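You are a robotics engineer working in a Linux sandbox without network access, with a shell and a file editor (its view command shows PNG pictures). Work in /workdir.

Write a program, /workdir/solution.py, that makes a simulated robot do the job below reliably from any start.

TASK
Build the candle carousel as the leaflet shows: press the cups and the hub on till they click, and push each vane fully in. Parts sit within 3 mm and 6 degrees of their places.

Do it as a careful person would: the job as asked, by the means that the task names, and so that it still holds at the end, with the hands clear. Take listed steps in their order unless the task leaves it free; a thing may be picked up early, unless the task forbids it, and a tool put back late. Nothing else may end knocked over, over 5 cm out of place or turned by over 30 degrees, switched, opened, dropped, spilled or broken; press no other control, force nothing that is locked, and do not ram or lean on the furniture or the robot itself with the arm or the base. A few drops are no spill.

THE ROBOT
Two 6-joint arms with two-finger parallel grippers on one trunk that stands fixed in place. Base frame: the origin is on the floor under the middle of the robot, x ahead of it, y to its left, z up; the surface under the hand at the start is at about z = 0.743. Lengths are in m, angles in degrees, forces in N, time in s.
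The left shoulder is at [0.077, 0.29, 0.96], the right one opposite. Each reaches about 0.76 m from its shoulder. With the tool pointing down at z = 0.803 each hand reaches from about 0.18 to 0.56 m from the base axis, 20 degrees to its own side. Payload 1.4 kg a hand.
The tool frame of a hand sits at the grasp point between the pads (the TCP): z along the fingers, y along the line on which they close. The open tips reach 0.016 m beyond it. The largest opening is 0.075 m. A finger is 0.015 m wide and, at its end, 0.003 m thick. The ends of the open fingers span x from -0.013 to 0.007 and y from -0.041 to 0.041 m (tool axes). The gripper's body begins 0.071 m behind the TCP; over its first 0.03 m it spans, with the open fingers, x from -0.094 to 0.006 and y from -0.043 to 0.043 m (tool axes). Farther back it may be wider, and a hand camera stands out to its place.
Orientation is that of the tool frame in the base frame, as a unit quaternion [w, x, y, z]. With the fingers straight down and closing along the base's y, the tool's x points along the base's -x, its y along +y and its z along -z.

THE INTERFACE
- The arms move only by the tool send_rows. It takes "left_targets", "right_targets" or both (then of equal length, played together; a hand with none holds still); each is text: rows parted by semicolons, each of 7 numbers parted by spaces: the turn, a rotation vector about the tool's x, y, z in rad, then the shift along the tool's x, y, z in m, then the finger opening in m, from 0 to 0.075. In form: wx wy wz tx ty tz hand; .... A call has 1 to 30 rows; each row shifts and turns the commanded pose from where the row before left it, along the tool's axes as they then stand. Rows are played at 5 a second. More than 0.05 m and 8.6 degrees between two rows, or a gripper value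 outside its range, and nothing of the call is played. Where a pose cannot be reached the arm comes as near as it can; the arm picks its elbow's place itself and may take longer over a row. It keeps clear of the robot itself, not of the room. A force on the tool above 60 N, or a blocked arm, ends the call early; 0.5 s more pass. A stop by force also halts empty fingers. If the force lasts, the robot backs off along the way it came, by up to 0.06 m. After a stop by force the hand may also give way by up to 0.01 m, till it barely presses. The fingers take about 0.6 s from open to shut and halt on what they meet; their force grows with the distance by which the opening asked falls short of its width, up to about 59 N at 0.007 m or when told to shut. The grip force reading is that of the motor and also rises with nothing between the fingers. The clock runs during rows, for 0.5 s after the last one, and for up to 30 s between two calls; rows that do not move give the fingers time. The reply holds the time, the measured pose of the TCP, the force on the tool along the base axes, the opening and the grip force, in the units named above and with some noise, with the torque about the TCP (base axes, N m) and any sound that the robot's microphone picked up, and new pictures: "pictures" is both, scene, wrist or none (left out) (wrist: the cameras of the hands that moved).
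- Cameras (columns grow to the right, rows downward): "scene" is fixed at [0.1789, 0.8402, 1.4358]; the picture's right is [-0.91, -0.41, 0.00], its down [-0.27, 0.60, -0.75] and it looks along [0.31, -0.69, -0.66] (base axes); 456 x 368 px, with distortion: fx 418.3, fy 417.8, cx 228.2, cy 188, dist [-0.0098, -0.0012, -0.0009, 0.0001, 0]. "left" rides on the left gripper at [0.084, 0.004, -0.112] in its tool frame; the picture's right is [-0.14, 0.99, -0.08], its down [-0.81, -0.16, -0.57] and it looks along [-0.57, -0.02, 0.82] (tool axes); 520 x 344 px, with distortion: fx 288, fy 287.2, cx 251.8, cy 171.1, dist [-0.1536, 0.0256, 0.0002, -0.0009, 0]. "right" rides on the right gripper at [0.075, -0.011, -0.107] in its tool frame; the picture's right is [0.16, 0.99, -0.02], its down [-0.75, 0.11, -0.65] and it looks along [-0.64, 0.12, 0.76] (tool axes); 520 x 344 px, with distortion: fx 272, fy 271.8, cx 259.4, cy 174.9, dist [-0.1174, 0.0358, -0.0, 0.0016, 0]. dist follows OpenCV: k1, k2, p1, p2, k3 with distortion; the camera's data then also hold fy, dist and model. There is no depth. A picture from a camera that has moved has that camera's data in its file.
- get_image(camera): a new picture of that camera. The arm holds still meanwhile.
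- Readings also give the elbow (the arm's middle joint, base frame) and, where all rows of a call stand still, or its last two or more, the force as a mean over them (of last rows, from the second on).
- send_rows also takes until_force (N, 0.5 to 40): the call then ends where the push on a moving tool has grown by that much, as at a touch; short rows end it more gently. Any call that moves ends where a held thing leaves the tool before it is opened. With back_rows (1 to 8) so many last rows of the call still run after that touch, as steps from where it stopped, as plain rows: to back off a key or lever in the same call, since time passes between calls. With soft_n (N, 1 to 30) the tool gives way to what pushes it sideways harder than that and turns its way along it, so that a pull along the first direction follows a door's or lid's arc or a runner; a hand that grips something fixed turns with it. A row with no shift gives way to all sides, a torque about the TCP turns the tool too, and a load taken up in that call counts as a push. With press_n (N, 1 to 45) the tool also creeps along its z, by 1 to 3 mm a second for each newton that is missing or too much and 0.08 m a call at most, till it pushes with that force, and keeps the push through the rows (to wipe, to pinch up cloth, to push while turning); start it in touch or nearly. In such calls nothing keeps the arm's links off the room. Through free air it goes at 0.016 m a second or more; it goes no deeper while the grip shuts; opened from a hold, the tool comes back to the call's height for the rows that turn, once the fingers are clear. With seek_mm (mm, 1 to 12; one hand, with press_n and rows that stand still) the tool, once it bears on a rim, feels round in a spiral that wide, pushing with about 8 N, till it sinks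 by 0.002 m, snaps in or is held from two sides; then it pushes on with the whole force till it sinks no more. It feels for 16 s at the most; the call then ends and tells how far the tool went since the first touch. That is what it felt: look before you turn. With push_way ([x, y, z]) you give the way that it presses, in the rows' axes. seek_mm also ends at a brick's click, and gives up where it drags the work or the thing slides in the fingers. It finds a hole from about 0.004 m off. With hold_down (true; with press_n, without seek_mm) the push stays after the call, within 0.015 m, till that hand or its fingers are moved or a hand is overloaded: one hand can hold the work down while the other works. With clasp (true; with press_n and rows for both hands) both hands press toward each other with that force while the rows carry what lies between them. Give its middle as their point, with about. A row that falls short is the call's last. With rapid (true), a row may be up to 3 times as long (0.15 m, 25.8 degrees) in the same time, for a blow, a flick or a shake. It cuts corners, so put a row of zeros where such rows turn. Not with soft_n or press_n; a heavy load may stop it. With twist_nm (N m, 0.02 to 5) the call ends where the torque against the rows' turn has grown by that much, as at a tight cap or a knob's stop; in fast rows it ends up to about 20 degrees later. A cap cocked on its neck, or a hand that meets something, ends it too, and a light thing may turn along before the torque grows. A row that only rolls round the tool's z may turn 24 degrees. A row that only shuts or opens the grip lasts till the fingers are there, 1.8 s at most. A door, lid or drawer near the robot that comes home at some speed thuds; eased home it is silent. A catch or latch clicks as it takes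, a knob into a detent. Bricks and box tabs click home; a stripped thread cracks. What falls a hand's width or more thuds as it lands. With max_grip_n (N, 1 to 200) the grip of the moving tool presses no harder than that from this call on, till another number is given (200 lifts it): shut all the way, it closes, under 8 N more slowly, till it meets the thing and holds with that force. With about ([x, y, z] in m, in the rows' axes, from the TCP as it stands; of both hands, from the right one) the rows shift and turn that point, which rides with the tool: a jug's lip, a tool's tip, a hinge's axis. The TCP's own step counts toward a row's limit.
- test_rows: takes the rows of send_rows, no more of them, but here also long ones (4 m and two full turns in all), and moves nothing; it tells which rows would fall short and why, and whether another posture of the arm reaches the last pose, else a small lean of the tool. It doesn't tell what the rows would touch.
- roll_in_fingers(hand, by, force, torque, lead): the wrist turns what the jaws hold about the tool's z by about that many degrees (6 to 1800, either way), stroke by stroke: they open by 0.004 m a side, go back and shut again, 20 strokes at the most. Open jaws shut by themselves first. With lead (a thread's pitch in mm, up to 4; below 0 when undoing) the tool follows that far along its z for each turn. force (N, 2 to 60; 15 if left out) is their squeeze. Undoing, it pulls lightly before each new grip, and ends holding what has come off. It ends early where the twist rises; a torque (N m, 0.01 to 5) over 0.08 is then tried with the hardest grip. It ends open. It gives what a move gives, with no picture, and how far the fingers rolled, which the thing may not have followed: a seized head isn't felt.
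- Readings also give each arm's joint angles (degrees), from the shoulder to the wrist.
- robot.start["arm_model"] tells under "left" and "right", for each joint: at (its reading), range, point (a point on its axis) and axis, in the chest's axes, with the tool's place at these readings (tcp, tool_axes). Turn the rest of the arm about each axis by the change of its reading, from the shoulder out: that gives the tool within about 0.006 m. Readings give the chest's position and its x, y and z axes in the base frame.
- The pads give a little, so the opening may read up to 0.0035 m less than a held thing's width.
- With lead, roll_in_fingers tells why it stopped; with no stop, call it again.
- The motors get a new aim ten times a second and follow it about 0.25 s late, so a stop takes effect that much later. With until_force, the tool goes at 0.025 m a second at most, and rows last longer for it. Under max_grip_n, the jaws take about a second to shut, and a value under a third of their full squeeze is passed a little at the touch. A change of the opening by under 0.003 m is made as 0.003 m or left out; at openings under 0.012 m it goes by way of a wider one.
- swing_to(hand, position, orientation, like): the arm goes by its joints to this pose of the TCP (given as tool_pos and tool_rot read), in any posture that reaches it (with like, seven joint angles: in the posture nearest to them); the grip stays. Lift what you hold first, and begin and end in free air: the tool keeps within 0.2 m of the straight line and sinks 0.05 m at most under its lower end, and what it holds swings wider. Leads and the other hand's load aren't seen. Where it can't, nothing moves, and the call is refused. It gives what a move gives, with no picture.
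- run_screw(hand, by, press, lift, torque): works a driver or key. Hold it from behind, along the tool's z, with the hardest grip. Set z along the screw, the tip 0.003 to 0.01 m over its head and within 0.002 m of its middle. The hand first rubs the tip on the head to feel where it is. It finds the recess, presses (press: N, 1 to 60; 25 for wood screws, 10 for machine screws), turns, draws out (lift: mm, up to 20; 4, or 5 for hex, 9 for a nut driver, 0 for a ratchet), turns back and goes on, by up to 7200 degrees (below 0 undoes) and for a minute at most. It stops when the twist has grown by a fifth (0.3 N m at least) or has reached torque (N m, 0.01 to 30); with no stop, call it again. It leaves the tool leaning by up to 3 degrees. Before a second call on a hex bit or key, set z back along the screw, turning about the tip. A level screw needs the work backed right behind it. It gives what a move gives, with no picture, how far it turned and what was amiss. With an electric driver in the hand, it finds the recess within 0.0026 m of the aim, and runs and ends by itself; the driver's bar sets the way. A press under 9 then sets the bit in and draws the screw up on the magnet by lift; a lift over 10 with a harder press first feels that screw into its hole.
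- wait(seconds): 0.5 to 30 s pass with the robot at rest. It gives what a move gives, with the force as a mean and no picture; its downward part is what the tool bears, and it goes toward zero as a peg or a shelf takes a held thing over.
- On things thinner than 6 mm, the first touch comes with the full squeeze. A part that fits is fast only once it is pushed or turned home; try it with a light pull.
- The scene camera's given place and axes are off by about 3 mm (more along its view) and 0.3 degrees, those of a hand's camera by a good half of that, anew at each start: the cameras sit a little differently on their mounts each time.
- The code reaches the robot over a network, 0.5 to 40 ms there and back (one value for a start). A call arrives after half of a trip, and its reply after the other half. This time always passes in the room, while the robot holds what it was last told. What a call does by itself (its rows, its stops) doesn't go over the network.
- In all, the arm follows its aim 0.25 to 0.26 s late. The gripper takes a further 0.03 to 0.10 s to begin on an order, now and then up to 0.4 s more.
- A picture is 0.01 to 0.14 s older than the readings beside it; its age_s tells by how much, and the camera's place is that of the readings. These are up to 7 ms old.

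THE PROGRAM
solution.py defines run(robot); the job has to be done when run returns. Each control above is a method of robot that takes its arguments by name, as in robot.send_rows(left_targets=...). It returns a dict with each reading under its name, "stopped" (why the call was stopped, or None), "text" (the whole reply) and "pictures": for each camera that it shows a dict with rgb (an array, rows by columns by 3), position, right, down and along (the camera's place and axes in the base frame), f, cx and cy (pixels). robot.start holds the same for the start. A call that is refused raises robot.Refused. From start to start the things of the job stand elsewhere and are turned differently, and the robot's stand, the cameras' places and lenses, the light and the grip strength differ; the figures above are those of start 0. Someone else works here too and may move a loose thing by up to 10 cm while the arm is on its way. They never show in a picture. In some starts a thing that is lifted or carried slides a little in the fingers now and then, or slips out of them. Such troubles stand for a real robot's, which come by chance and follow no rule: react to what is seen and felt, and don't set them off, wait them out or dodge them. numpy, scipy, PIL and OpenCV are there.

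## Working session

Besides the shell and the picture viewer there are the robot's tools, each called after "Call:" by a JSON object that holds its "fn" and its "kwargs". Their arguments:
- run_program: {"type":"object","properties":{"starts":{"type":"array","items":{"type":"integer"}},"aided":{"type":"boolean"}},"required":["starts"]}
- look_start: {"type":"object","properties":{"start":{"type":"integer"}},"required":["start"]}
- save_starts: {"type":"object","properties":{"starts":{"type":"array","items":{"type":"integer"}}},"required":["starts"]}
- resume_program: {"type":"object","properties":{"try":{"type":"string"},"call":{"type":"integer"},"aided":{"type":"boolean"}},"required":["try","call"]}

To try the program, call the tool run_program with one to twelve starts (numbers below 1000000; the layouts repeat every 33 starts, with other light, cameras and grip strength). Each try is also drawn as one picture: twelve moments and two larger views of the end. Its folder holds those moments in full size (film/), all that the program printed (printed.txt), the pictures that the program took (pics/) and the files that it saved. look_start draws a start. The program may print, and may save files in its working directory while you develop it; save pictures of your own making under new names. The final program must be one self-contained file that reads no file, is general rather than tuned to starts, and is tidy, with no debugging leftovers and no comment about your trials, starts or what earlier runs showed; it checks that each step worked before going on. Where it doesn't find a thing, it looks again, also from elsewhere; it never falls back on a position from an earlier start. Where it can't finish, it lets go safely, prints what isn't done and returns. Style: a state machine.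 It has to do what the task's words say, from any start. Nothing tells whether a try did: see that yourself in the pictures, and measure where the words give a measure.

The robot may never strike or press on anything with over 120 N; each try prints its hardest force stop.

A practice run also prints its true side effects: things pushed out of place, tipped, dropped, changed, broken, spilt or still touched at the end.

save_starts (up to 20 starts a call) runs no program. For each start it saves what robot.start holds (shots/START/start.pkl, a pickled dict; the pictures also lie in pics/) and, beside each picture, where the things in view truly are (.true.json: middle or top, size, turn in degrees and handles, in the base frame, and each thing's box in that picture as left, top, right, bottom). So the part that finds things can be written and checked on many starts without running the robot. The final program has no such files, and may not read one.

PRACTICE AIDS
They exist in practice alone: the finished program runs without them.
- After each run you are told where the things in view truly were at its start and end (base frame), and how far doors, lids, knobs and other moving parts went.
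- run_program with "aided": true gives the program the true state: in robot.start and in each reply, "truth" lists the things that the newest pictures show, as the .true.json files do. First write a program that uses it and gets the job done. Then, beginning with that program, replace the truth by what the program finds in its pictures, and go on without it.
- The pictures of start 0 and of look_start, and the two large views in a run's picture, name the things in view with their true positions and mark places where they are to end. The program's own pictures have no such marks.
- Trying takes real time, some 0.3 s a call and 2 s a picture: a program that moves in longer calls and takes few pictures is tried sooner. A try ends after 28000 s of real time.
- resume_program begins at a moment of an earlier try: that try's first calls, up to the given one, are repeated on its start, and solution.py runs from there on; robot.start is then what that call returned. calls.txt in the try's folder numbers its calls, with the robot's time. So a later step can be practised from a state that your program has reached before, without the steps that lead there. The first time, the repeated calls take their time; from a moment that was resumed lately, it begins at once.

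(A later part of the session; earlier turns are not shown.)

```bash
cd /workdir && cat src/h_jobs.py
```

```text
# ---------------------------------------------------------------------------
# Choosing the next job. Costs are rough measures of risk; 1 is about one more grip.
# ---------------------------------------------------------------------------

FULL_SQUEEZE, TAPER_SQUEEZE, LIGHT_SQUEEZE = 200, 15, 5
Job = namedtuple("Job", "manner arm part grip goal")
Prod = namedtuple("Prod", "arm vane start stroke")


class Grip(namedtuple("Grip", "tool width cost squeeze room sink", defaults=[FULL_SQUEEZE, 18 * MM, 0.0])):
    """A way to hold a part. The tool's pose is in the part's frame; from there it may sink onto the support."""

    @property
    def opening(self):
        return self.width + self.room


# For each round part: the fingertips' height and reach past the axis, the width there (all in mm), a cost, and the
# squeeze. Tapered parts shoot out of a hard grip.
GRIP_PLACES = {
    "foot": [(32, 6, 5.4, 0, FULL_SQUEEZE)],
    "cup": [(18.5, 2, 23, 0, FULL_SQUEEZE)],
    "candle": [(26, 7, 18, 0, FULL_SQUEEZE), (48, 3, 18, 0.6, FULL_SQUEEZE)],
    "spindle": [(130, 8, 18, 0, FULL_SQUEEZE)],
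    "fir": [(9, 3, 29, 0, FULL_SQUEEZE), (26.5, 3, 24.2, 1.5, TAPER_SQUEEZE), (39.5, 3, 17, 2.0, TAPER_SQUEEZE)],
    "hub": [(31.5, 3, 22, 0, FULL_SQUEEZE)],
}
PITCHES = np.array([-55, -40, -25, 5, 13, 21, 29, 37, 45, 52, 58, 63, 68]) * DEG
# The height and the width at which a fallen part is taken from any side.
WAISTS = {"cup": (13.5, 36), "candle": (42, 18), "spindle": (110, 18), "fir": (17, 29), "hub": (39, 22)}
SPINS = turn(EZ, np.arange(24) * 15 * DEG)
SHUT_TIPS = np.concatenate([HAND_PIECES[0].skin(MM) * (1, way, 1) for way in (1, -1)])
FINGER_FACES = [((-9, 0, 7), (-24, 0, 19)), ((6.6, 0, 7), (24, 0, -1)), ((-1, 4, 7), (0, 24, 4)), ((-1, -4, 7), (0, -24, 4))]
BACK = pose(-45 * MM * EZ)
HOVER = 32 * MM
HOOK_ROOM = 4.5 * MM
FIRM_PUSH = 46
NEVER = 99.0
REGRIP = 2.5


def corner_grips(scale, yaw):
    """Grips across a vane where it is widest, the hand looking toward the heading yaw."""
    return [Grip(hand_pose(np.array((86 * scale, 0, 3 + 3 * abs(lean))) * MM, yaw, lean) @ pose(np.array((-2.5 - 4 * lean, 0, -16)) * MM),
                 43.5 * scale * MM, 4 * (lean - 8 * DEG) ** 2 - 1.3, room=9 * MM, sink=8 * MM) for lean in np.arange(-16, 33, 8) * DEG]


def body_grips(kind, scale):
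    return [Grip(hand_pose(EZ * (height * scale + past * np.cos(pitch) + 4 * abs(np.sin(pitch))) * MM, 0, pitch)
                 @ pose((-3 * MM, 0, (past - 16) * MM)), width * scale * MM, cost + abs(pitch - 30 * DEG) / (100 * DEG), squeeze)
            for height, past, width, cost, squeeze in GRIP_PLACES[kind] for pitch in PITCHES]


def grips_of(kind, scale):
    """The grips with which a part can be fitted. A cup tips under a hard push unless both fingertips stand flat on its dish."""
    if kind == "vane":
        return corner_grips(scale, np.pi)
    if kind == "cup":
        return [Grip(hand_pose((14 * scale + 2) * MM * EZ, 0, lean) @ pose(np.array((-2.5 - 20 * lean, 0, -16)) * MM),
                     23 * scale * MM, (lean / (5 * DEG)) ** 2, room=7 * MM, sink=8 * MM) for lean in np.array([0, 3, 5]) * DEG]
    return body_grips(kind, scale)


def spare_grips(part):
    """Further grips, for moving a part that stands or lies awkwardly."""
    if part.kind == "vane":
        return corner_grips(part.scale, 0)
    height, width = np.multiply(WAISTS[part.kind], part.scale * MM)
    return body_grips(part.kind, part.scale) * (part.kind == "cup") + [
        Grip(hand_pose(height * EZ, 0, pitch) @ pose((-2 * MM, 0, -12 * MM)), width, REGRIP, room=12 * MM)
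        for pitch in np.arange(-180, 180, 8) * DEG if part.fallen and abs(abs(pitch) - tilt_of(part.pose)) < 55 * DEG]


def hooks_of(vane, pull):
    """The ways to set the fingertips behind a vane's long edge, each with the pose into which it turns the vane.

    Both tips side by side set that edge square to the pull; shut and sideways they reach farther.
    """
    side, hooks = -np.sign(vane.pose[:3, 1] @ pull), []
    edge = pose(np.array((74, 19.4 * side, 0)) * vane.scale * MM, EZ * side * 102.3 * DEG)
    square = pose((vane.pose @ edge)[:3, 3], EZ * heading(-pull))
    for pitch, roll in itertools.product(np.arange(20, 61, 5) * DEG, (0, -90 * DEG, 90 * DEG)):
        tool = hand_pose((0, 14 * MM * side, -6 * MM), 0, pitch, roll) @ pose(-FINGER_TIP[0] + 4.5 * MM * EX * bool(roll))
        points = carry(tool, SHUT_TIPS)
        tool = square @ nudged(tool, (HOOK_ROOM - points[abs(points[:, 2]) < 2 * MM, 0].min()) * EX)
        hooks.append((Grip(inverse(vane.pose) @ tool, 0.0, pitch + abs(roll), room=24 * MM * (not roll)),
                      vane.pose if roll else square @ inverse(edge)))
    return hooks


def prods_of(vane):
    """Poses that set a face of the shut fingers before the outer end of a fitted vane, their costs, and the stroke that pushes it in.

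    A drooping vane jams unless its end is lifted on the way.
    """
    seat, run_up = vane.seat, max(vane.seat.way_left(vane), 0) + 9 * MM
    way = 0.5 * EZ - seat.outward
    start = pose(carry(seat.pose, 0.1 * vane.scale * EX) - 3 * MM * EZ - run_up * way, EZ * heading(seat.outward)) @ turn(EY, 4 * DEG)
    rolls, tools = np.arange(-75, 46, 15) * DEG, []
    for point, normal in FINGER_FACES:
        face, across = pose(np.multiply(point, MM)), unit(np.cross(EZ, normal))
        face[:3, :3] = np.c_[-unit(np.array(normal)), across, unit(np.cross(across, normal))]
        tools.append(start @ turn(EX, -rolls) @ inverse(face))
    return np.concatenate(tools), np.tile((rolls + 0.2) ** 2, len(tools)), (run_up + 7 * MM) * way


def clear_of_each_other(prods):
    (centres, radii), (others, sizes) = (prod.arm.balls_at(prod.arm.calibration.posture(prod.start)[0]) for prod in prods)
    return (length(centres[:, None] - others) - radii[:, None] - sizes).min() > ARM_GAP + 35 * MM


def fewest_touches(vanes, touches):
    """The cheapest choice among touches, each a cost and one or two prods, that serves the vanes as far as they can be reached."""
    if not vanes:
        return 0, []
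    cost, rest = fewest_touches(vanes[1:], touches)
    choices = [(cost + 15, rest)]
    for extra, prods in touches:
        served = {prod.vane for prod in prods}
        if vanes[0] in served and served <= set(vanes):
            cost, rest = fewest_touches([vane for vane in vanes if vane not in served], touches)
            choices.append((cost + extra + 3, [prods] + rest))
    return min(choices, key=lambda choice: choice[0])


def easiest(space, tools, costs, way_out, to_see=None, pressing=False, limit=NEVER):
    """Of tool poses to work in, come to and leave again: the cost and the number of the best."""
    arm = space.arm
    postures, margins = zip(*(arm.calibration.posture(poses) for poses in (tools, tools @ BACK, pose(way_out) @ tools)))
    postures, margin = np.array(postures), np.min(margins, 0)
    costs = costs + (postures[0, :, 4:] ** 2) @ (0.5, 0.1) + np.clip(1 - margin / (10 * DEG), 0, 1) + NEVER * (margin < 1.5 * DEG)
    if pressing:
        costs = costs + (np.maximum(FIRM_PUSH - arm.lasting_push(postures[0]), 0) / 12) ** 2
    least, best = NEVER, 0
    for number in np.argsort(costs):
        if costs[number] >= min(least, limit):
            break
        gap = space.gaps(postures[:, number], 10 * MM).min()
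        cost = costs[number] + (10 * MM - gap) / (4 * MM) + NEVER * (gap < 2 * MM)
        if cost < least and to_see is not None:
            cost += space.hidden(to_see, tools[number])
        if pressing and cost < least:
            posture = postures[0, number]
            cost += 3 * (not space.allows(posture - arm.calibration.values[0] + np.outer((10, 22, 34, FIRM_PUSH), arm.bend(posture))))
        if cost < least:
            least, best = cost, number
    return least, best


def spins_of(kind):
    return SPINS[:1] if kind == "vane" else SPINS


def seating(space, seat, grips, limit=NEVER):
    """The best of the grips for bringing a part onto a seat: cost, grip, and the part's turn on the seat."""
    grips, spins = [grip for grip in grips if grip.cost < NEVER] or grips, spins_of(seat.kind)
    tools = np.concatenate([nudged(seat.pose, 3 * MM * EZ * (not seat.base)) @ spins @ grip.tool for grip in grips])
    shut = ROOT_SKIN[ROOT_SKIN[:, 2] < -20 * MM] + EY * min(grip.width for grip in grips) / 2
    space.load(max(grip.opening for grip in grips)).add(np.r_[shut, shut * (1, -1, 1)])
    cost, number = easiest(space, tools, np.repeat([grip.cost for grip in grips], len(spins)), seat.outward * (seat.depth + HOVER),
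                           seat.entrance, bool(seat.base) and FITTINGS[seat.kind].clicks, limit)
    return cost, grips[number // len(spins)], spins[number % len(spins)]


def cheapest(options):
    cost, choice = min(options, key=lambda option: option[0], default=(NEVER, None))
    return choice if cost < NEVER else None


class Planner:
    def __init__(self, bench):
        self.bench, self.site, self.whim = bench, None, 0.0

    def varied(self, grips):
        """After setbacks the costs are shaken, so that the same thing is not tried again and again."""
        return [grip._replace(cost=grip.cost + self.whim * self.bench.random.random()) for grip in grips]

    def pickings(self, arm, part, at=None, without=(), spare=()):
        """Each grip, turned round the part as suits the arm best, with the cost of taking the part that way."""
        space, spins, found = self.bench.space(arm, [part, *without], True), spins_of(part.kind), []
        for grip in self.varied([*grips_of(part.kind, part.scale), *spare]):
            tools = (part.pose if at is None else at) @ spins @ grip.tool
            cost, number = easiest(space.load(grip.opening), tools, grip.cost + 2 * abs(tools[:, 2, 1]), 20 * MM * EZ)
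            found.append(grip._replace(tool=spins[number] @ grip.tool, cost=cost))
        return found

    def choose_site(self):
        """Where the foot should stand: near both arms, clear of the vanes, with few parts in its way there."""
        bench, foot = self.bench, self.bench.foot
        small = bench.loose("cup", "candle", "spindle", "fir", "hub")
        sites = np.r_[[foot.place[:2]], grid((0.36, -0.25), (0.7, 0.2), 0.01)]
        paths = np.linspace(foot.place[:2], sites, 12)
        fixed = cKDTree(bench.points([*foot.family(), *small])[:, :2]).query(paths)[0]
        costs = NEVER * ((bench.inside(sites) < 0.07) | (fixed.min(0) < min(0.125 * bench.scale, fixed[0, 0] - MM)))
        costs += 0.7 * (length(sites - sites[0]) > 0) + length(sites - sites[0])
        costs += sum(self.obstructs(part, paths) for part in small)
        reaches = np.array([length(sites - shoulder(side)[:2]) for side in SIDES])
        costs += (np.maximum(reaches.min(0) - 0.45, 0) / 0.03) ** 2 + ((np.maximum(reaches - 0.52, 0) / 0.06) ** 2).sum(0)
        for vane in bench.loose("vane"):
            costs += (np.maximum(0.3 - length(sites - vane.middle()[:2]), 0) / 0.04) ** 2
        return sites[costs.argmin()]

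    def obstructs(self, part, paths):
        """For each path of the foot, whether it comes closer to the part than is safe."""
        gaps = cKDTree(part.skin()[::4, :2]).query(paths)[0] - 0.112 * self.bench.scale
        return gaps.min(0) < np.minimum(10 * MM, gaps[0] - MM)

    def spots(self, part, near):
        """Free places on the table for a part, with costs; those at a handy distance from the given arms are cheap."""
        bench = self.bench
        places, skin = grid((0.26, -0.5), (0.66, 0.5), 0.01), SKINS[part.kind] - SKINS[part.kind].mean(0)
        radius = length(skin[:, :2 + part.fallen]).max() * part.scale
        room = cKDTree(bench.points([part])[::3, :2]).query(places)[0] - radius
        lane = np.linspace(bench.foot.place[:2], bench.foot.place[:2] if self.site is None else self.site, 12)
        room = np.minimum(room, cKDTree(lane).query(places)[0] - 0.125 * bench.scale - radius)
        costs = np.maximum(0.06 - room, 0) / 0.03 + NEVER * ((room < 0.015) | (bench.inside(places) < min(radius, 0.04)))
        costs += sum((abs(length(places - shoulder(arm.side)[:2]) - 0.42) / 0.12) ** 2 for arm in near)
        for _ in range(8):
            place = places[costs.argmin()]
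            if costs.min() < NEVER:
                yield costs.min(), np.array([*place, bench.table])
            costs = costs + NEVER * (length(places - place) < 0.05)

    def berths(self, part, arm, taker):
        """Seats on the table, with costs. A fallen part that cannot be stood up at once is laid crosswise before the taker."""
        tilts = [tilt for tilt in RESTING_TILTS[part.kind] if tilt * DEG < tilt_of(part.pose) + 25 * DEG or part is arm.held]
        for (cost, place), (stage, tilt) in itertools.product(self.spots(part, {arm, taker}), enumerate(tilts)):
            for yaw in (100, 140, 180, 220, 260) if part.kind == "vane" else (100, 260) if tilt else (0,):
                at = pose(place, EZ * (taker.bearing(place) + yaw * DEG)) @ resting_pose(part.kind, tilt * DEG, part.scale)
                yield cost + 2 * REGRIP * stage, Seat(part.kind, None, at)

    def way_down(self, space, grips):
        """A berth for the part in the hand, and its turn there. If the hand has no room over the table, it lets go a little above."""
        arm = space.arm
        for drop in (0, 4 * MM, 9 * MM):
            berths = [(extra, Seat(berth.kind, None, nudged(berth.pose, drop * EZ))) for extra, berth in self.berths(arm.held, arm, arm)]
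            ways = [(extra, berth, *seating(space, berth, grips)) for extra, berth in berths]
            way = cheapest((extra + cost, (berth, spin)) for extra, berth, cost, _, spin in ways if drop or tilt_of(berth.pose) < DEG)
            if way:
                return way
        raise Setback(f"no place for the {arm.held.kind}")

    def shift(self, part, taker=None):
        """Jobs, with costs, that put the part on a free spot, which the taker reaches if there is one."""
        least = NEVER
        for arm in self.bench.arms:
            grips, space = self.pickings(arm, part, spare=spare_grips(part)), self.bench.space(arm, [part], True)
            for extra, berth in self.berths(part, arm, taker or arm) if min(grip.cost for grip in grips) < NEVER else ():
                cost, grip, _ = seating(space, berth, grips, least - extra)
                if cost + extra < least:
                    spare = spare_grips(part) if tilt_of(berth.pose) > DEG else ()
                    again = min(grip.cost for grip in self.pickings(taker or arm, part, berth.pose, spare=spare))
                    if again < (NEVER if spare else REGRIP - 1):
                        least = min(least, cost + extra + max(again, 0))
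                        yield cost + extra + max(again, 0), Job("carry", arm, part, grip, berth)

    def unblock(self, part):
        """Jobs that take away a neighbour which keeps the hands from the part."""
        for other in self.bench.loose("cup", "candle", "spindle", "fir", "hub"):
            if other is not part and length(other.place - part.place) < 0.25:
                if min(grip.cost for arm in self.bench.arms for grip in self.pickings(arm, part, without=[other])) < NEVER:
                    yield from self.shift(other)

    def slide(self, part, goal, manner="slide", grips=None, arms=None):
        """Jobs that move the part to the goal without lifting it."""
        path, spins = line(part.pose, goal, 0.03), spins_of(part.kind)
        for arm in arms or self.bench.arms:
            start, way = (self.bench.space(arm, without, True) for without in ([part], part.family()))
            for grip in self.varied(grips or grips_of(part.kind, part.scale)):
                tools = path[:, None] @ spins @ grip.tool
                postures, margins = (np.array(column) for column in zip(*map(arm.calibration.posture, tools)))
                costs = grip.cost + postures[-1, :, 4:] ** 2 @ (0.5, 0.1) + NEVER * (margins.min(0) < 3 * DEG)
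                costs += NEVER * ~arm.reaches(tools[-1] @ BACK)
                for number in np.flatnonzero(costs < NEVER):
                    costs[number] += NEVER * (way.load(grip.opening).gaps(postures[1:, number], 6 * MM).min() < 4 * MM)
                cost, number = easiest(start.load(grip.opening), tools[0], costs, 0 * EZ)
                yield cost, Job(manner, arm, part, grip._replace(tool=spins[number] @ grip.tool), goal)

    def spin(self, part, angle):
        """Jobs that turn the part by the angle, or by as much of it as one grip can."""
        angle /= np.ceil(abs(angle) / (91 * DEG))
        for share in (1, 0.5):
            for cost, job in self.slide(part, part.pose @ turn(EZ, share * angle), "twirl" if part.seat else "slide"):
                yield cost / share + 1 / share, job

    def rake(self, vane, arm):
        """Jobs that draw a vane along the rails to where the arm can take it."""
        frame, first, last = self.bench.rails
        toward = np.sign((shoulder(arm.side) - vane.place) @ frame[:3, 1])
        now = carry(inverse(frame), vane.place)[1]
        others = cKDTree(np.concatenate([part.skin()[::3] for part in self.bench.parts if part is not vane]))
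        hooks = [(hook, left) for hook, left in hooks_of(vane, toward * frame[:3, 1]) if arm.reaches(vane.pose @ hook.tool)]
        for distance in np.arange(0.005, toward * ((last if toward > 0 else first) - now) + 0.012, 0.01):
            stroke, again = toward * distance * frame[:3, 1], {}
            for hook, left in hooks:
                end = nudged(left, stroke)
                if (hook.room or 0.02 < distance < 0.06) and others.query(carry(end, SKINS["vane"][::5] * vane.scale))[0].min() > 8 * MM:
                    if hook.room not in again:
                        again[hook.room] = min(REGRIP + 0.5, *(grip.cost for grip in self.pickings(arm, vane, end)))
                    for cost, job in self.slide(vane, nudged(vane.pose, stroke), "rake", [hook], [arm]):
                        yield cost + 2 * again[hook.room] - 2 * distance, job._replace(goal=(stroke, end))

    def touches(self, vanes):
        """The ways to push one of the vanes in with one hand, or two of them against each other with both hands, with costs."""
        singles = []
        for arm in self.bench.arms:
            space = self.bench.space(arm, (), True).load(0)
            for vane in vanes:
                tools, costs, stroke = prods_of(vane)
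                costs = costs + self.whim * self.bench.random.random(len(costs)) + NEVER * ~arm.reaches(pose(stroke) @ tools)
                cost, number = easiest(space, tools, costs, 0 * EZ)
                singles += [(cost, Prod(arm, vane, tools[number], stroke))] if cost < NEVER else []
        return [(cost, [prod]) for cost, prod in singles] + [
            (cost + more + 0.5 * one.vane.seat.outward @ two.vane.seat.outward + 4 * self.whim, [one, two])
            for (cost, one), (more, two) in itertools.combinations(singles, 2)
            if one.arm is not two.arm and one.vane.seat.outward @ two.vane.seat.outward < 0 and clear_of_each_other([one, two])]

    def prod(self, vanes):
        """The job that pushes these vanes home, or else one that turns them into better reach."""
        hub, options = vanes[0].seat.base, []
        start = hub.pose
        for angle in np.array([0, 15, -15, 30, 90, -90]) * DEG:
            hub.pose = start @ turn(EZ, angle)
            cost, touches = fewest_touches(vanes, self.touches(vanes))
            hub.pose = start
            if touches and all(cost + REGRIP < least for least, _ in options):
                job = cheapest(self.spin(hub, angle)) if angle else Job("prod", None, hub, None, touches)
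                options += [(cost + REGRIP * bool(angle), job)] if job else []
        return cheapest(options)

    def fetch(self, parts, arm):
        """Jobs that bring one of the parts to where the arm can take it well."""
        jobs = [option for part in parts for option in self.shift(part, arm)]
        jobs += [option for part in parts if part.kind == "vane" for option in self.rake(part, arm)]
        return jobs if cheapest(jobs) else [option for part in parts for option in self.unblock(part)]

    def best_turn(self, table, seats, arm, grips, limit):
        """The cost of seating a part with one of the grips, if below the limit, and the turn that the table needs first."""
        start, least, best = table.pose, NEVER, 0
        step = 360 if FITTINGS[seats[0].kind].count == 1 else 90 if table is self.bench.foot else 15
        for angle in np.outer(np.arange(0, 181, step), (DEG, -DEG)).ravel()[1:]:
            effort = bool(angle) + abs(angle) / (180 * DEG)
            if effort + min(grip.cost for grip in grips) < min(least, limit) - 0.2:
                table.pose = start @ turn(EZ, angle)
                space = self.bench.space(arm, (), True)
                cost = effort + min(seating(space, seat, grips, min(least, limit) - effort)[0] for seat in seats)
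                if cost < min(least, limit) - 0.2:
                    least, best = cost, angle
        table.pose = start
        return least, best

    def options(self, kind, parts):
        """Costs of the ways to fit one of these parts, each with a function that gives its first job."""
        bench, seats, found, pickings = self.bench, self.bench.free_seats(kind), [], {}
        table = bench.foot if kind == "candle" else seats[0].base
        for arm in bench.arms:
            space, pickings[arm] = bench.space(arm, (), True), [self.pickings(arm, part) for part in parts]
            for (part, grips), seat in itertools.product(zip(parts, pickings[arm]), seats):
                cost, grip, _ = seating(space, seat, grips)
                found.append((cost, lambda job=Job("carry", arm, part, grip, seat): job))
        for arm in bench.arms:
            grips = [min(alike, key=lambda grip: grip.cost) for alike in zip(*pickings[arm])]
            cost, angle = self.best_turn(table, seats, arm, grips, min(cost for cost, _ in found))
            job = cheapest(self.spin(table, angle)) if angle else None
            found += [(cost, lambda job=job: job)] if job else []
        regrip, limit = REGRIP * (1 + min(part.shifts for part in parts)), min(cost for cost, _ in found)
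        handy = [grip._replace(cost=max(grip.cost, 0) + regrip) for grip in grips_of(kind, bench.scale)]
        return found + [(self.best_turn(table, seats, arm, handy, limit)[0], lambda arm=arm: cheapest(self.fetch(parts, arm)))
                        for arm in bench.arms]

    def next_job(self, kind):
        bench, foot = self.bench, self.bench.foot
        if self.site is None:
            self.site = self.choose_site()
        if bench.loose("spindle") and length(self.site - foot.place[:2]) > 15 * MM:
            lane = np.linspace(foot.place[:2], self.site, 12)
            blocking = [part for part in bench.loose("cup", "candle", "spindle", "fir", "hub") if self.obstructs(part, lane)]
            moves = [option for part in blocking for option in self.shift(part)]
            # On its way the foot is turned, so that a gap between the candles will face the nearer arm.
            toward = min((shoulder(side)[:2] - self.site for side in SIDES), key=length)
            angle = wrap(heading(toward) - heading(foot.pose[:3, 0]) - 45 * DEG, 90 * DEG)
            goal = nudged(foot.pose, [*(self.site - foot.place[:2]), 0], EZ * angle)
            job = cheapest(moves if blocking else self.slide(foot, goal))
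            if job:
                return job
        self.site = foot.place[:2]
        groups = [bench.loose(kind)]
        if kind == "vane":
            # The row beside the carousel goes first, before fitted vanes hang over it.
            gaps = [abs((vane.middle() - foot.place) @ bench.rails[0][:3, 0]) for vane in groups[0]]
            groups.insert(0, [vane for vane, gap in zip(groups[0], gaps) if gap < min(gaps) + 0.06])
        plans = (plan for parts in groups for cost, plan in sorted(self.options(kind, parts), key=lambda option: option[0]) if cost < NEVER)
        return next(filter(None, (plan() for plan in plans)), None)
```

```bash
cd /workdir && sed -n 1,260p src/i_task.py
```

```text
# ---------------------------------------------------------------------------
# The state machine. Each state is a method that returns the next state.
# ---------------------------------------------------------------------------

PATIENCE = 10
MOST_JOBS = 110
MOST_TOURS = 4
MOST_AUDITS = 3
LIGHT_PUSH = 1.5


class Builder:
    def __init__(self, robot):
        self.bench = Bench(robot)
        self.planner = Planner(self.bench)
        self.job, self.arm, self.part = None, None, None
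        self.seat, self.spin, self.watched, self.caught = None, None, [], False
        self.setbacks, self.jobs, self.misses, self.tours, self.audits = 0, 0, 0, 0, 0
        self.slack, self.proud = [], []

    def run(self):
        state = self.survey
        while state:
            try:
                state = state()
            except Setback as setback:
                print(f"Setback in '{state.__name__}': {setback}")
                self.setbacks += 1
                state = None if state == self.finish else self.recover if self.setbacks < PATIENCE + 3 else self.finish
        undone = [f"{count} x {kind} not fitted" for kind, count in self.bench.undone().items()]
        undone += [f"a {part.kind} is not fully home" for part in self.proud]
        print(f"Not done: {', '.join(undone)}." if undone else "The carousel is built.")

    def go_on(self):
        return self.carry if self.arm and self.arm.held else self.choose

    # Looking and choosing

    def survey(self):
        bench = self.bench
        self.tours += 1
        if self.tours > MOST_TOURS:
            self.setbacks, bench.unseen_height = max(self.setbacks, PATIENCE), 0.0
            return self.go_on()
        overview = Overview(bench.tour(8 * DEG * (self.tours > 1)))
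        if bench.foot:
            bench.find_foot(overview)
        else:
            bench.get_bearings(overview)
        if not bench.foot or bench.foot in bench.astray():
            return self.survey
        for kind, fitting in FITTINGS.items():
            while len(bench.all(kind)) < fitting.count and bench.trace(kind, overview):
                pass
        bench.unseen_height = 0.0
        return self.go_on()

    def search(self):
        """Find a part that is not where it was, with the hands kept above it wherever it may be."""
        bench, part, views = self.bench, self.bench.astray()[0], []
        place = np.array([*part.middle()[:2], bench.table])
        bench.unseen_height = np.ptp(np.concatenate([member.skin() for member in part.family()])[:, 2])
        if part is bench.foot:
            self.planner.site = None
        else:
            bench.parts.remove(part)
        for arm in bench.arms:
            bench.rise(arm, max(bench.table + bench.unseen_height + 0.05 - arm.tool[2, 3], 0))
        for arm in bench.nearest_arms(place):
            views += bench.look_around(arm, place, 0.3, (60, 60, 60))
            overview = Overview(views, place[:2] - 0.25, place[:2] + 0.25)
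            bench.miss(part)
            if bench.find_foot(overview) if part is bench.foot else bench.trace(part.kind, overview):
                bench.unseen_height = 0.0
                return self.search if bench.astray() else self.go_on()
        return self.survey

    def choose(self):
        bench = self.bench
        kind = bench.next_kind()
        self.jobs += 1
        if self.jobs > MOST_JOBS or self.setbacks >= PATIENCE:
            return self.finish
        if bench.astray():
            return self.search
        if not kind and not self.slack:
            return self.audit
        self.planner.whim = min(0.3 * self.setbacks, 1.0)
        self.job = self.planner.prod(self.slack) if self.slack else None
        if not self.job and not bench.loose(kind):
            return self.survey if kind else self.finish
        self.job = self.job or self.planner.next_job(kind)
        if not self.job:
            bench.miss(bench.loose(kind)[0])
            raise Setback(f"no way to fit a {kind}")
        self.arm, self.part = self.job.arm, self.job.part
        self.seat, self.misses, self.watched = self.job.goal if self.job.manner == "carry" else None, 0, []
        return self.prod if self.job.manner == "prod" else self.approach

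    # Taking and moving a part

    def approach(self):
        bench, arm, part, grip = self.bench, self.arm, self.part, self.job.grip
        bench.rest(arm.other)
        arm.spread()
        views = bench.look_at(arm, (part.pose @ grip.tool)[:3, 3], distance=0.22) if not part.seat else []
        bench.confirm(part, views, 4)
        arm.opening = grip.opening
        bench.move(arm, part.pose @ grip.tool @ BACK)
        views.append(bench.look(arm))
        bench.confirm(part, views, 3)
        arm.glide(part.pose @ grip.tool @ between(np.eye(4), BACK, 0.4))
        views.append(arm.look())
        bench.confirm(part, views, 2)
        arm.settle(part.pose @ grip.tool)
        return {"rake": self.rake, "twirl": self.twirl}.get(self.job.manner, self.grasp)

    def grasp(self):
        arm, part = self.arm, self.part
        if self.job.grip.sink:
            arm.glide(nudged(part.pose @ self.job.grip.tool, -self.job.grip.sink * EZ), 2 * MM)
        arm.shut(self.job.grip.squeeze)
        self.take()
        return self.lift if self.job.manner == "carry" else self.slide

    def take(self):
        """Make sure that the fingers have closed on the part."""
        arm, part = self.arm, self.part
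        if not -5.5 * MM < arm.width - self.job.grip.width < 4 * MM or self.empty():
            self.bench.miss(part)
            raise Setback(f"the fingers closed to {arm.width / MM:.0f} mm, which does not suit the {part.kind}")
        arm.held, arm.hold = part, inverse(arm.tool) @ part.pose

    def empty(self):
        return self.arm.width < 0.3 * self.job.grip.width

    def slide(self):
        arm = self.arm
        arm.follow(arm.calibration.posture(line(self.part.pose, self.job.goal, 6 * MM) @ inverse(arm.hold))[0])
        arm.settle(self.job.goal @ inverse(arm.hold), 2 * MM, 3)
        return self.release

    def twirl(self):
        """Turn the spindle by a light and brief grip, since fitted vanes creep outward while it is touched."""
        arm = self.arm
        arm.shut(LIGHT_SQUEEZE, 1)
        self.take()
        arm.follow(arm.calibration.posture(line(self.part.pose, self.job.goal, 20 * MM)[1:] @ inverse(arm.hold))[0])
        return self.release

    def rake(self):
        """Draw a vane nearer by its far edge, pressing down so that the slanting fingers do not ride up over it."""
        arm, (stroke, end) = self.arm, self.job.goal
        path = line(arm.tool, nudged(arm.tool, stroke + (HOOK_ROOM + 8 * MM) * unit(stroke)), 5 * MM)[1:]
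        arm.follow(arm.calibration.posture(path)[0], LIGHT_PUSH * np.tan(tilt_of(arm.tool)) * EZ)
        self.part.pose = end
        return self.release

    def prod(self):
        """Push vanes home. Any touch shakes the others outward while it lasts, so the touches are few and brief."""
        for prods in self.job.goal:
            self.bench.rest(prods[0].arm.other)
            leads = []
            for arm, vane, start, stroke in prods:
                arm.opening = 0.0
                self.bench.move(arm, start @ BACK)
                arm.settle(start, 2 * MM)
                leads.append(arm.leads(arm.calibration.posture(pose([stroke, stroke, stroke + 15 * MM * vane.seat.outward]) @ start)[0]))
            prods[0].arm.drive(*leads)
            for arm, vane, _, _ in prods:
                vane.pose = vane.seat.pose
                self.slack.remove(vane)
                self.withdraw(arm)
        return self.choose if self.slack else self.audit

    def lift(self):
        self.arm.glide(nudged(self.arm.tool, 20 * MM * EZ), 6 * MM)
        self.bench.rise(self.arm, 0.07)
        return self.carry

    def check_hold(self, views):
        """See how the part sits in the fingers; it may have slid or turned between the pads."""
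        arm, part = self.arm, self.part
        if self.empty():
            raise Setback(f"the {part.kind} has left the fingers")
        trials = []
        for shift, doubt in ((0, 2), (0, 6), (-18, 6), (-36, 6)):
            trial = Part(part.kind, nudged(part.pose, shift * MM * EZ), part.scale)
            ways = freedoms((doubt, 1.5, doubt), (1.5, doubt, 1.5), axes=arm.tool[:3, :3])
            trials.append((0.04 * len(trials) - fit({trial: ways}, views, self.bench.besides(part))[0], trial))
        part.pose = cheapest(trials).pose
        arm.hold = inverse(arm.tool) @ part.pose

    def carry(self):
        bench, arm, part = self.bench, self.arm, self.part
        self.check_hold([bench.look(arm)])
        bench.rest(arm.other)
        space, grips = bench.space(arm), [self.job.grip._replace(tool=inverse(arm.hold), cost=0)]
        cost, _, self.spin = seating(space, self.seat, grips)
        if cost >= NEVER or self.misses > 3 or self.setbacks >= PATIENCE:
            self.seat, self.spin = self.planner.way_down(space, grips)
            self.setbacks += 1
        else:
            bench.check()
        bench.move(arm, self.over_seat(self.seat.depth + HOVER))
        return self.sight if self.seat.base else self.set_down

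    def set_down(self):
        self.check_hold([self.arm.look()])
        self.arm.settle(self.over_seat(10 * MM), 2 * MM)
        self.arm.glide(self.over_seat(-3 * MM), 2 * MM)
        return self.release

    # Fitting it

    def over_seat(self, out):
        """The tool's pose with the part this far out of its seat."""
        return nudged(self.seat.pose @ self.spin, out * self.seat.outward) @ inverse(self.arm.hold)

    def way_left(self):
        """How far the part is out of its seat. Under a push the arm gives more than its motors tell."""
        return self.seat.way_left(self.part) + GIVE * self.arm.pushing

    def sight(self):
        bench, arm, base = self.bench, self.arm, self.seat.base
        views = [bench.look(arm)]
        bench.check()
        self.caught, arm.claims = False, [arm.calibration.posture(self.over_seat(0))[0]]
        try:
            watching = bench.look_at(arm.other, self.seat.entrance, views + self.watched[-1:], 0.17, 25 * DEG)
        finally:
            arm.claims = []
        self.watched += watching
        views += watching
        self.check_hold(views)
        if base.kind == "hub" or self.part.kind == "fir":
            follow_turn(base, views, bench.besides(base))
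        if fit({base: freedoms((3, 3, 2), (0, 0, 2))}, views, bench.besides(base), 1.5 * MM)[0] < 0.3:
            bench.miss(base)
        bench.check()
        return self.align

    def measure(self, base_doubt, doubt):
        """Fit the part and its base to the pictures of both hands. Tells how well the part shows."""
        arm, part, base = self.arm, self.part, self.seat.base
        views = [arm.look()] + ([arm.other.look()] if self.watched else [])
        ways = {base: freedoms((base_doubt, base_doubt, 1), (0, 0, 0.3 if base.kind == "foot" else base_doubt)),
                part: freedoms([doubt] * 3, [doubt] * 3)}
        scores = fit(ways, views, self.bench.parts + self.bench.arms, 1.5 * MM)
        arm.hold = inverse(arm.tool) @ part.pose if arm.held else arm.hold
        return scores[1]

    def align(self):
        for clearance in (12, 5, 4, 4):
            self.arm.settle(self.over_seat(self.seat.depth + clearance * MM), (0.6 + 0.1 * clearance) * MM, 3)
            expected = self.part.place - self.seat.mouth
            if self.measure(1.5, 1.5) < 0.25:
                raise Setback(f"the {self.part.kind} does not show over its seat")
```

```bash
cd /workdir && sed -n 260,500p src/i_task.py
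```

```text
                raise Setback(f"the {self.part.kind} does not show over its seat")
            if clearance < 10 and length(self.part.place - self.seat.mouth - expected) < 1.2 * MM:
                break
        self.arm.settle(self.over_seat(self.seat.depth + 3 * MM), 0.6 * MM)
        self.arm.sounds = ""
        return self.insert

    def sway(self):
        """How far the part follows when it is drawn from side to side under a light push."""
        aside, places = ring(self.arm.bearing(self.part.place) + 90 * DEG), []
        for shifts in ((3, 6, 8), (5, 2, -1, -4, -6, -8), (0, 0)):
            self.arm.rub(self.over_seat(self.seat.depth), -LIGHT_PUSH * EZ, np.outer(shifts, aside * MM))
            places.append(self.part.place @ aside)
        return places[0] - places[1]

    def rub(self):
        shifts = strokes(5 * MM, 20, 0) if self.part.kind == "vane" else strokes(8.5 * MM, 50, 0.15)
        self.arm.rub(self.over_seat(self.way_left()), -LIGHT_PUSH * self.seat.outward, shifts @ self.seat.axes)

    def has_caught(self):
        """A cup hardly sinks before it clicks, but its stud keeps it from swaying. The hub gives way to a vane that has not gone in."""
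        if self.part.kind == "cup":
            return self.sway() < 9 * MM
        if self.part.kind == "vane":
            self.measure(3, 0.5)
        return self.way_left() < self.seat.depth - 4 * MM

    def insert(self):
        """Bring the part into the mouth of its seat, rubbing it about if it comes to stand on the rim."""
        for rubbing in (False, True):
            if rubbing:
                self.rub()
            self.arm.glide(self.over_seat(max(self.seat.depth - (8 + 3 * rubbing) * MM, -2 * MM * rubbing)), 1.5 * MM)
            self.caught = self.has_caught()
            if self.caught:
                return self.slide_in if self.part.kind == "vane" else self.lower
        return self.back_out

    def slide_in(self):
        self.arm.glide(self.over_seat(-3 * MM), 2 * MM)
        self.measure(3, 0.5)
        if self.way_left() > 5 * MM:
            self.rub()
            self.measure(3, 0.5)
        if self.way_left() > 10 * MM:
            return self.back_out
        self.arm.glide(self.over_seat(self.way_left() + MM), 1.5 * MM)
        return self.release

    def lower(self):
        arm, part = self.arm, self.part
        part.pose = nudged(part.pose, (self.seat.mouth - part.place) * (1, 1, 0))
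        arm.hold = inverse(arm.tool) @ part.pose
        out = self.way_left()
        while out > 0 and self.way_left() < out + 3 * MM:
            out = max(out - 6 * MM, 0)
            arm.glide(self.over_seat(out), 2 * MM)
        return self.press

    def is_home(self):
        if FITTINGS[self.part.kind].clicks:
            return "snap" in self.arm.sounds or "click" in self.arm.sounds
        return self.way_left() < 3.4 * MM

    def work_in(self, force):
        """Push on the part, and rock it if that is not enough. Tells how far it went."""
        arm, before = self.arm, self.way_left()
        steady = min(force, arm.lasting_push(arm.posture))
        surge = np.interp(range(10), (3, 5, 6, 8), (steady, force, force, steady))
        for forces, rocking in (([steady] * 3, 0), (surge, 0.3 if force > 7 else 0.15), ([steady] * 2, 0)):
            arm.push(self.over_seat(max(self.way_left(), 0)), forces, rocking)
            if self.is_home() and not rocking:
                break
        return before - self.way_left()

    def press(self):
        if FITTINGS[self.part.kind].clicks:
            self.watched = []
            self.bench.rest(self.arm.other)
        for force in (5, 12, 20, 28, 35, 42, 48, 54) if FITTINGS[self.part.kind].clicks else (4, 7, 12, 18):
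            while self.work_in(force) > 4 * MM and not self.is_home():
                pass
            if self.is_home():
                self.arm.ease()
                return self.release
        self.arm.ease()
        return self.back_out

    def base_clings(self, rise):
        """Whether a light base has come along with the part that was raised off it."""
        base = self.seat.base
        trial, views = Part(base.kind, base.pose, base.scale), [self.arm.look()]
        for doubt in (0.4 * rise / MM, 1.5):
            share = fit({trial: freedoms((3, 3, doubt), (doubt / 3, doubt / 3, 1))}, views, self.bench.besides(base))[0]
        return share > 0.4 and (trial.seats[base.seats.index(self.seat)].mouth - self.seat.mouth)[2] > rise / 2

    def back_out(self):
        """Draw the part out for a new try, unless it sits on its pin and only has to be pressed again."""
        arm, seat, clicks = self.arm, self.seat, FITTINGS[self.seat.kind].clicks
        print(f"The {self.part.kind} did not go home; trying again.")
        self.misses += 1
        if clicks and self.caught and (self.is_home() or self.misses % 3 and self.has_caught()):
            return self.press
        if clicks and self.way_left() < seat.depth + 3 * MM:
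            start = arm.tool
            arm.glide(nudged(start, (seat.depth + 7 * MM) * EZ), 1.5 * MM)
            self.caught = self.base_clings(arm.tool[2, 3] - start[2, 3])
            if self.caught:
                arm.glide(start, 1.5 * MM)
                return self.lower if self.misses < PATIENCE else self.finish
        self.caught = False
        arm.glide(nudged(arm.tool, (seat.depth + HOVER - self.way_left()) * seat.outward), 2 * MM)
        return self.sight if self.misses < 4 else self.carry

    def release(self):
        self.let_go(self.arm)
        return self.inspect if self.seat and self.seat.base else self.review

    def let_go(self, arm):
        arm.held = None
        if arm.opening == 0 and arm.width > 2 * MM:
            arm.fingers(arm.width + min(self.job.grip.room + MM, 14 * MM))
        self.withdraw(arm)

    def withdraw(self, arm):
        for share in (1, 0.6, 0.3):
            away = arm.tool @ between(np.eye(4), BACK, share)
            if arm.reaches(away, 0):
                arm.glide(away, 6 * MM)
                return

    # Checking

    def review(self):
        """See where a part has come to stand that was set down, slid or turned."""
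        bench, arm, part = self.bench, self.arm, self.part
        if self.seat:
            part.pose, part.shifts = self.seat.pose @ self.spin, part.shifts + 1
        views = [arm.look()]
        arm.spread()
        views += bench.look_at(arm, part.middle(), views, 0.22, 35 * DEG)
        follow_turn(part, views, bench.parts)
        bench.confirm(part, views, 4)
        return self.choose

    def inspect(self):
        """See whether the part has stayed in its seat with the fingers off it."""
        bench, part, seat = self.bench, self.part, self.seat
        if part.kind != "vane":
            part.pose = seat.pose @ self.spin
        if self.measure(2.5, 2.5) < 0.3 and not FITTINGS[part.kind].clicks:
            bench.confirm(part, bench.look_around(self.arm, part.middle(), 0.2, (50, 35)), 3)
        elif self.way_left() > 4 * MM and part.kind in ("candle", "spindle", "fir"):
            if self.misses < 4:
                return self.regrip
            self.proud.append(part)
        part.seat, seat.part, part.pose = seat, part, seat.pose @ self.spin
        self.setbacks, self.tours, self.audits = 0, 1, 0
        print(f"A {part.kind} is fitted.")
        return self.audit if part.kind == "vane" else self.roll_call if bench.next_kind() == "hub" else self.choose

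    def regrip(self):
        arm = self.arm
        arm.settle(self.part.pose @ inverse(arm.hold))
        arm.shut(self.job.grip.squeeze)
        arm.held = self.part
        return self.back_out

    def audit(self):
        """Look the fan over. Its vanes sit loosely, and work on the others shakes them outward, so at the end all are pushed home again."""
        bench, hub = self.bench, self.bench.all("hub")[0]
        views = [view for arm in bench.arms for view in bench.look_around(arm, hub.place - 0.03 * EZ, 0.3, (70, 35))]
        follow_turn(hub, views, bench.parts)
        for vane in hub.riders():
            if follow_creep(vane, views, bench.parts) < 0.3:
                bench.unseat(vane)
        ways = {vane: freedoms((2, 1, 1), (1, 1, 1), axes=vane.pose[:3, :3]) for vane in hub.riders()}
        fit({hub: freedoms((2, 2, 1.5), (0.5, 0.5, 1)), **ways}, views, bench.parts)
        self.slack = [vane for vane in ways if vane.seat.way_left(vane) > (9 if bench.undone() else 3.8) * MM]
        self.proud = [part for part in self.proud if part.kind != "vane"] + self.slack
        self.audits += 1
        if self.audits > MOST_AUDITS:
            self.slack = []
        elif not bench.undone() and (self.slack or self.audits == 1):
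            self.slack = list(ways)
        bench.check()
        return self.choose if bench.undone() or self.slack else self.roll_call

    def roll_call(self):
        """Make sure that the candles and firs still stand in their seats, before the fan is built over them and after."""
        bench, foot = self.bench, self.bench.foot
        views = [view for arm in bench.arms for view in bench.look_around(arm, foot.place + 0.06 * EZ, 0.3, (35, 35))]
        hubs = [(hub, hub.pose) for hub in bench.all("hub")]
        fit({foot: freedoms((8, 8, 1), (0, 0, 4))}, views, bench.besides(foot))
        follow_turn(bench.all("spindle")[0], views, bench.parts)
        for hub, at in hubs:
            hub.pose = at
        for part in bench.all("candle") + bench.all("fir"):
            trial, showing = Part(part.kind, part.pose, part.scale), bench.showing(part, views)
            if showing and fit({trial: freedoms((3, 3, 1), (1, 1, 1))}, showing, bench.besides(part))[0] < 0.3:
                bench.unseat(part)
        bench.check()
        return self.choose if bench.undone() else self.finish

    # Setbacks and the end

    def recover(self):
        bench, arm = self.bench, self.arm
        for each in bench.arms:
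            each.relax()
        if arm and arm.held and self.empty():
            bench.miss(arm.held)
            arm.held = None
        if arm and arm.held and self.seat:
            if self.seat.base and length(self.part.place - self.seat.mouth) < self.seat.depth + 15 * MM:
                return self.back_out
            self.misses += 1
            bench.rise(arm, HOVER)
        elif arm:
            self.arm = None
            self.let_go(arm)
        return self.survey if not bench.foot else self.search if bench.astray() else self.go_on()

    def finish(self):
        for arm in self.bench.arms:
            if arm.held:
                arm.relax()
                self.bench.rise(arm, min(self.bench.table + 7 * MM - arm.held.skin()[:, 2].min(), 0))
                self.let_go(arm)
        for arm in self.bench.arms:
            self.bench.rest(arm)


def run(robot):
    Builder(robot).run()
```

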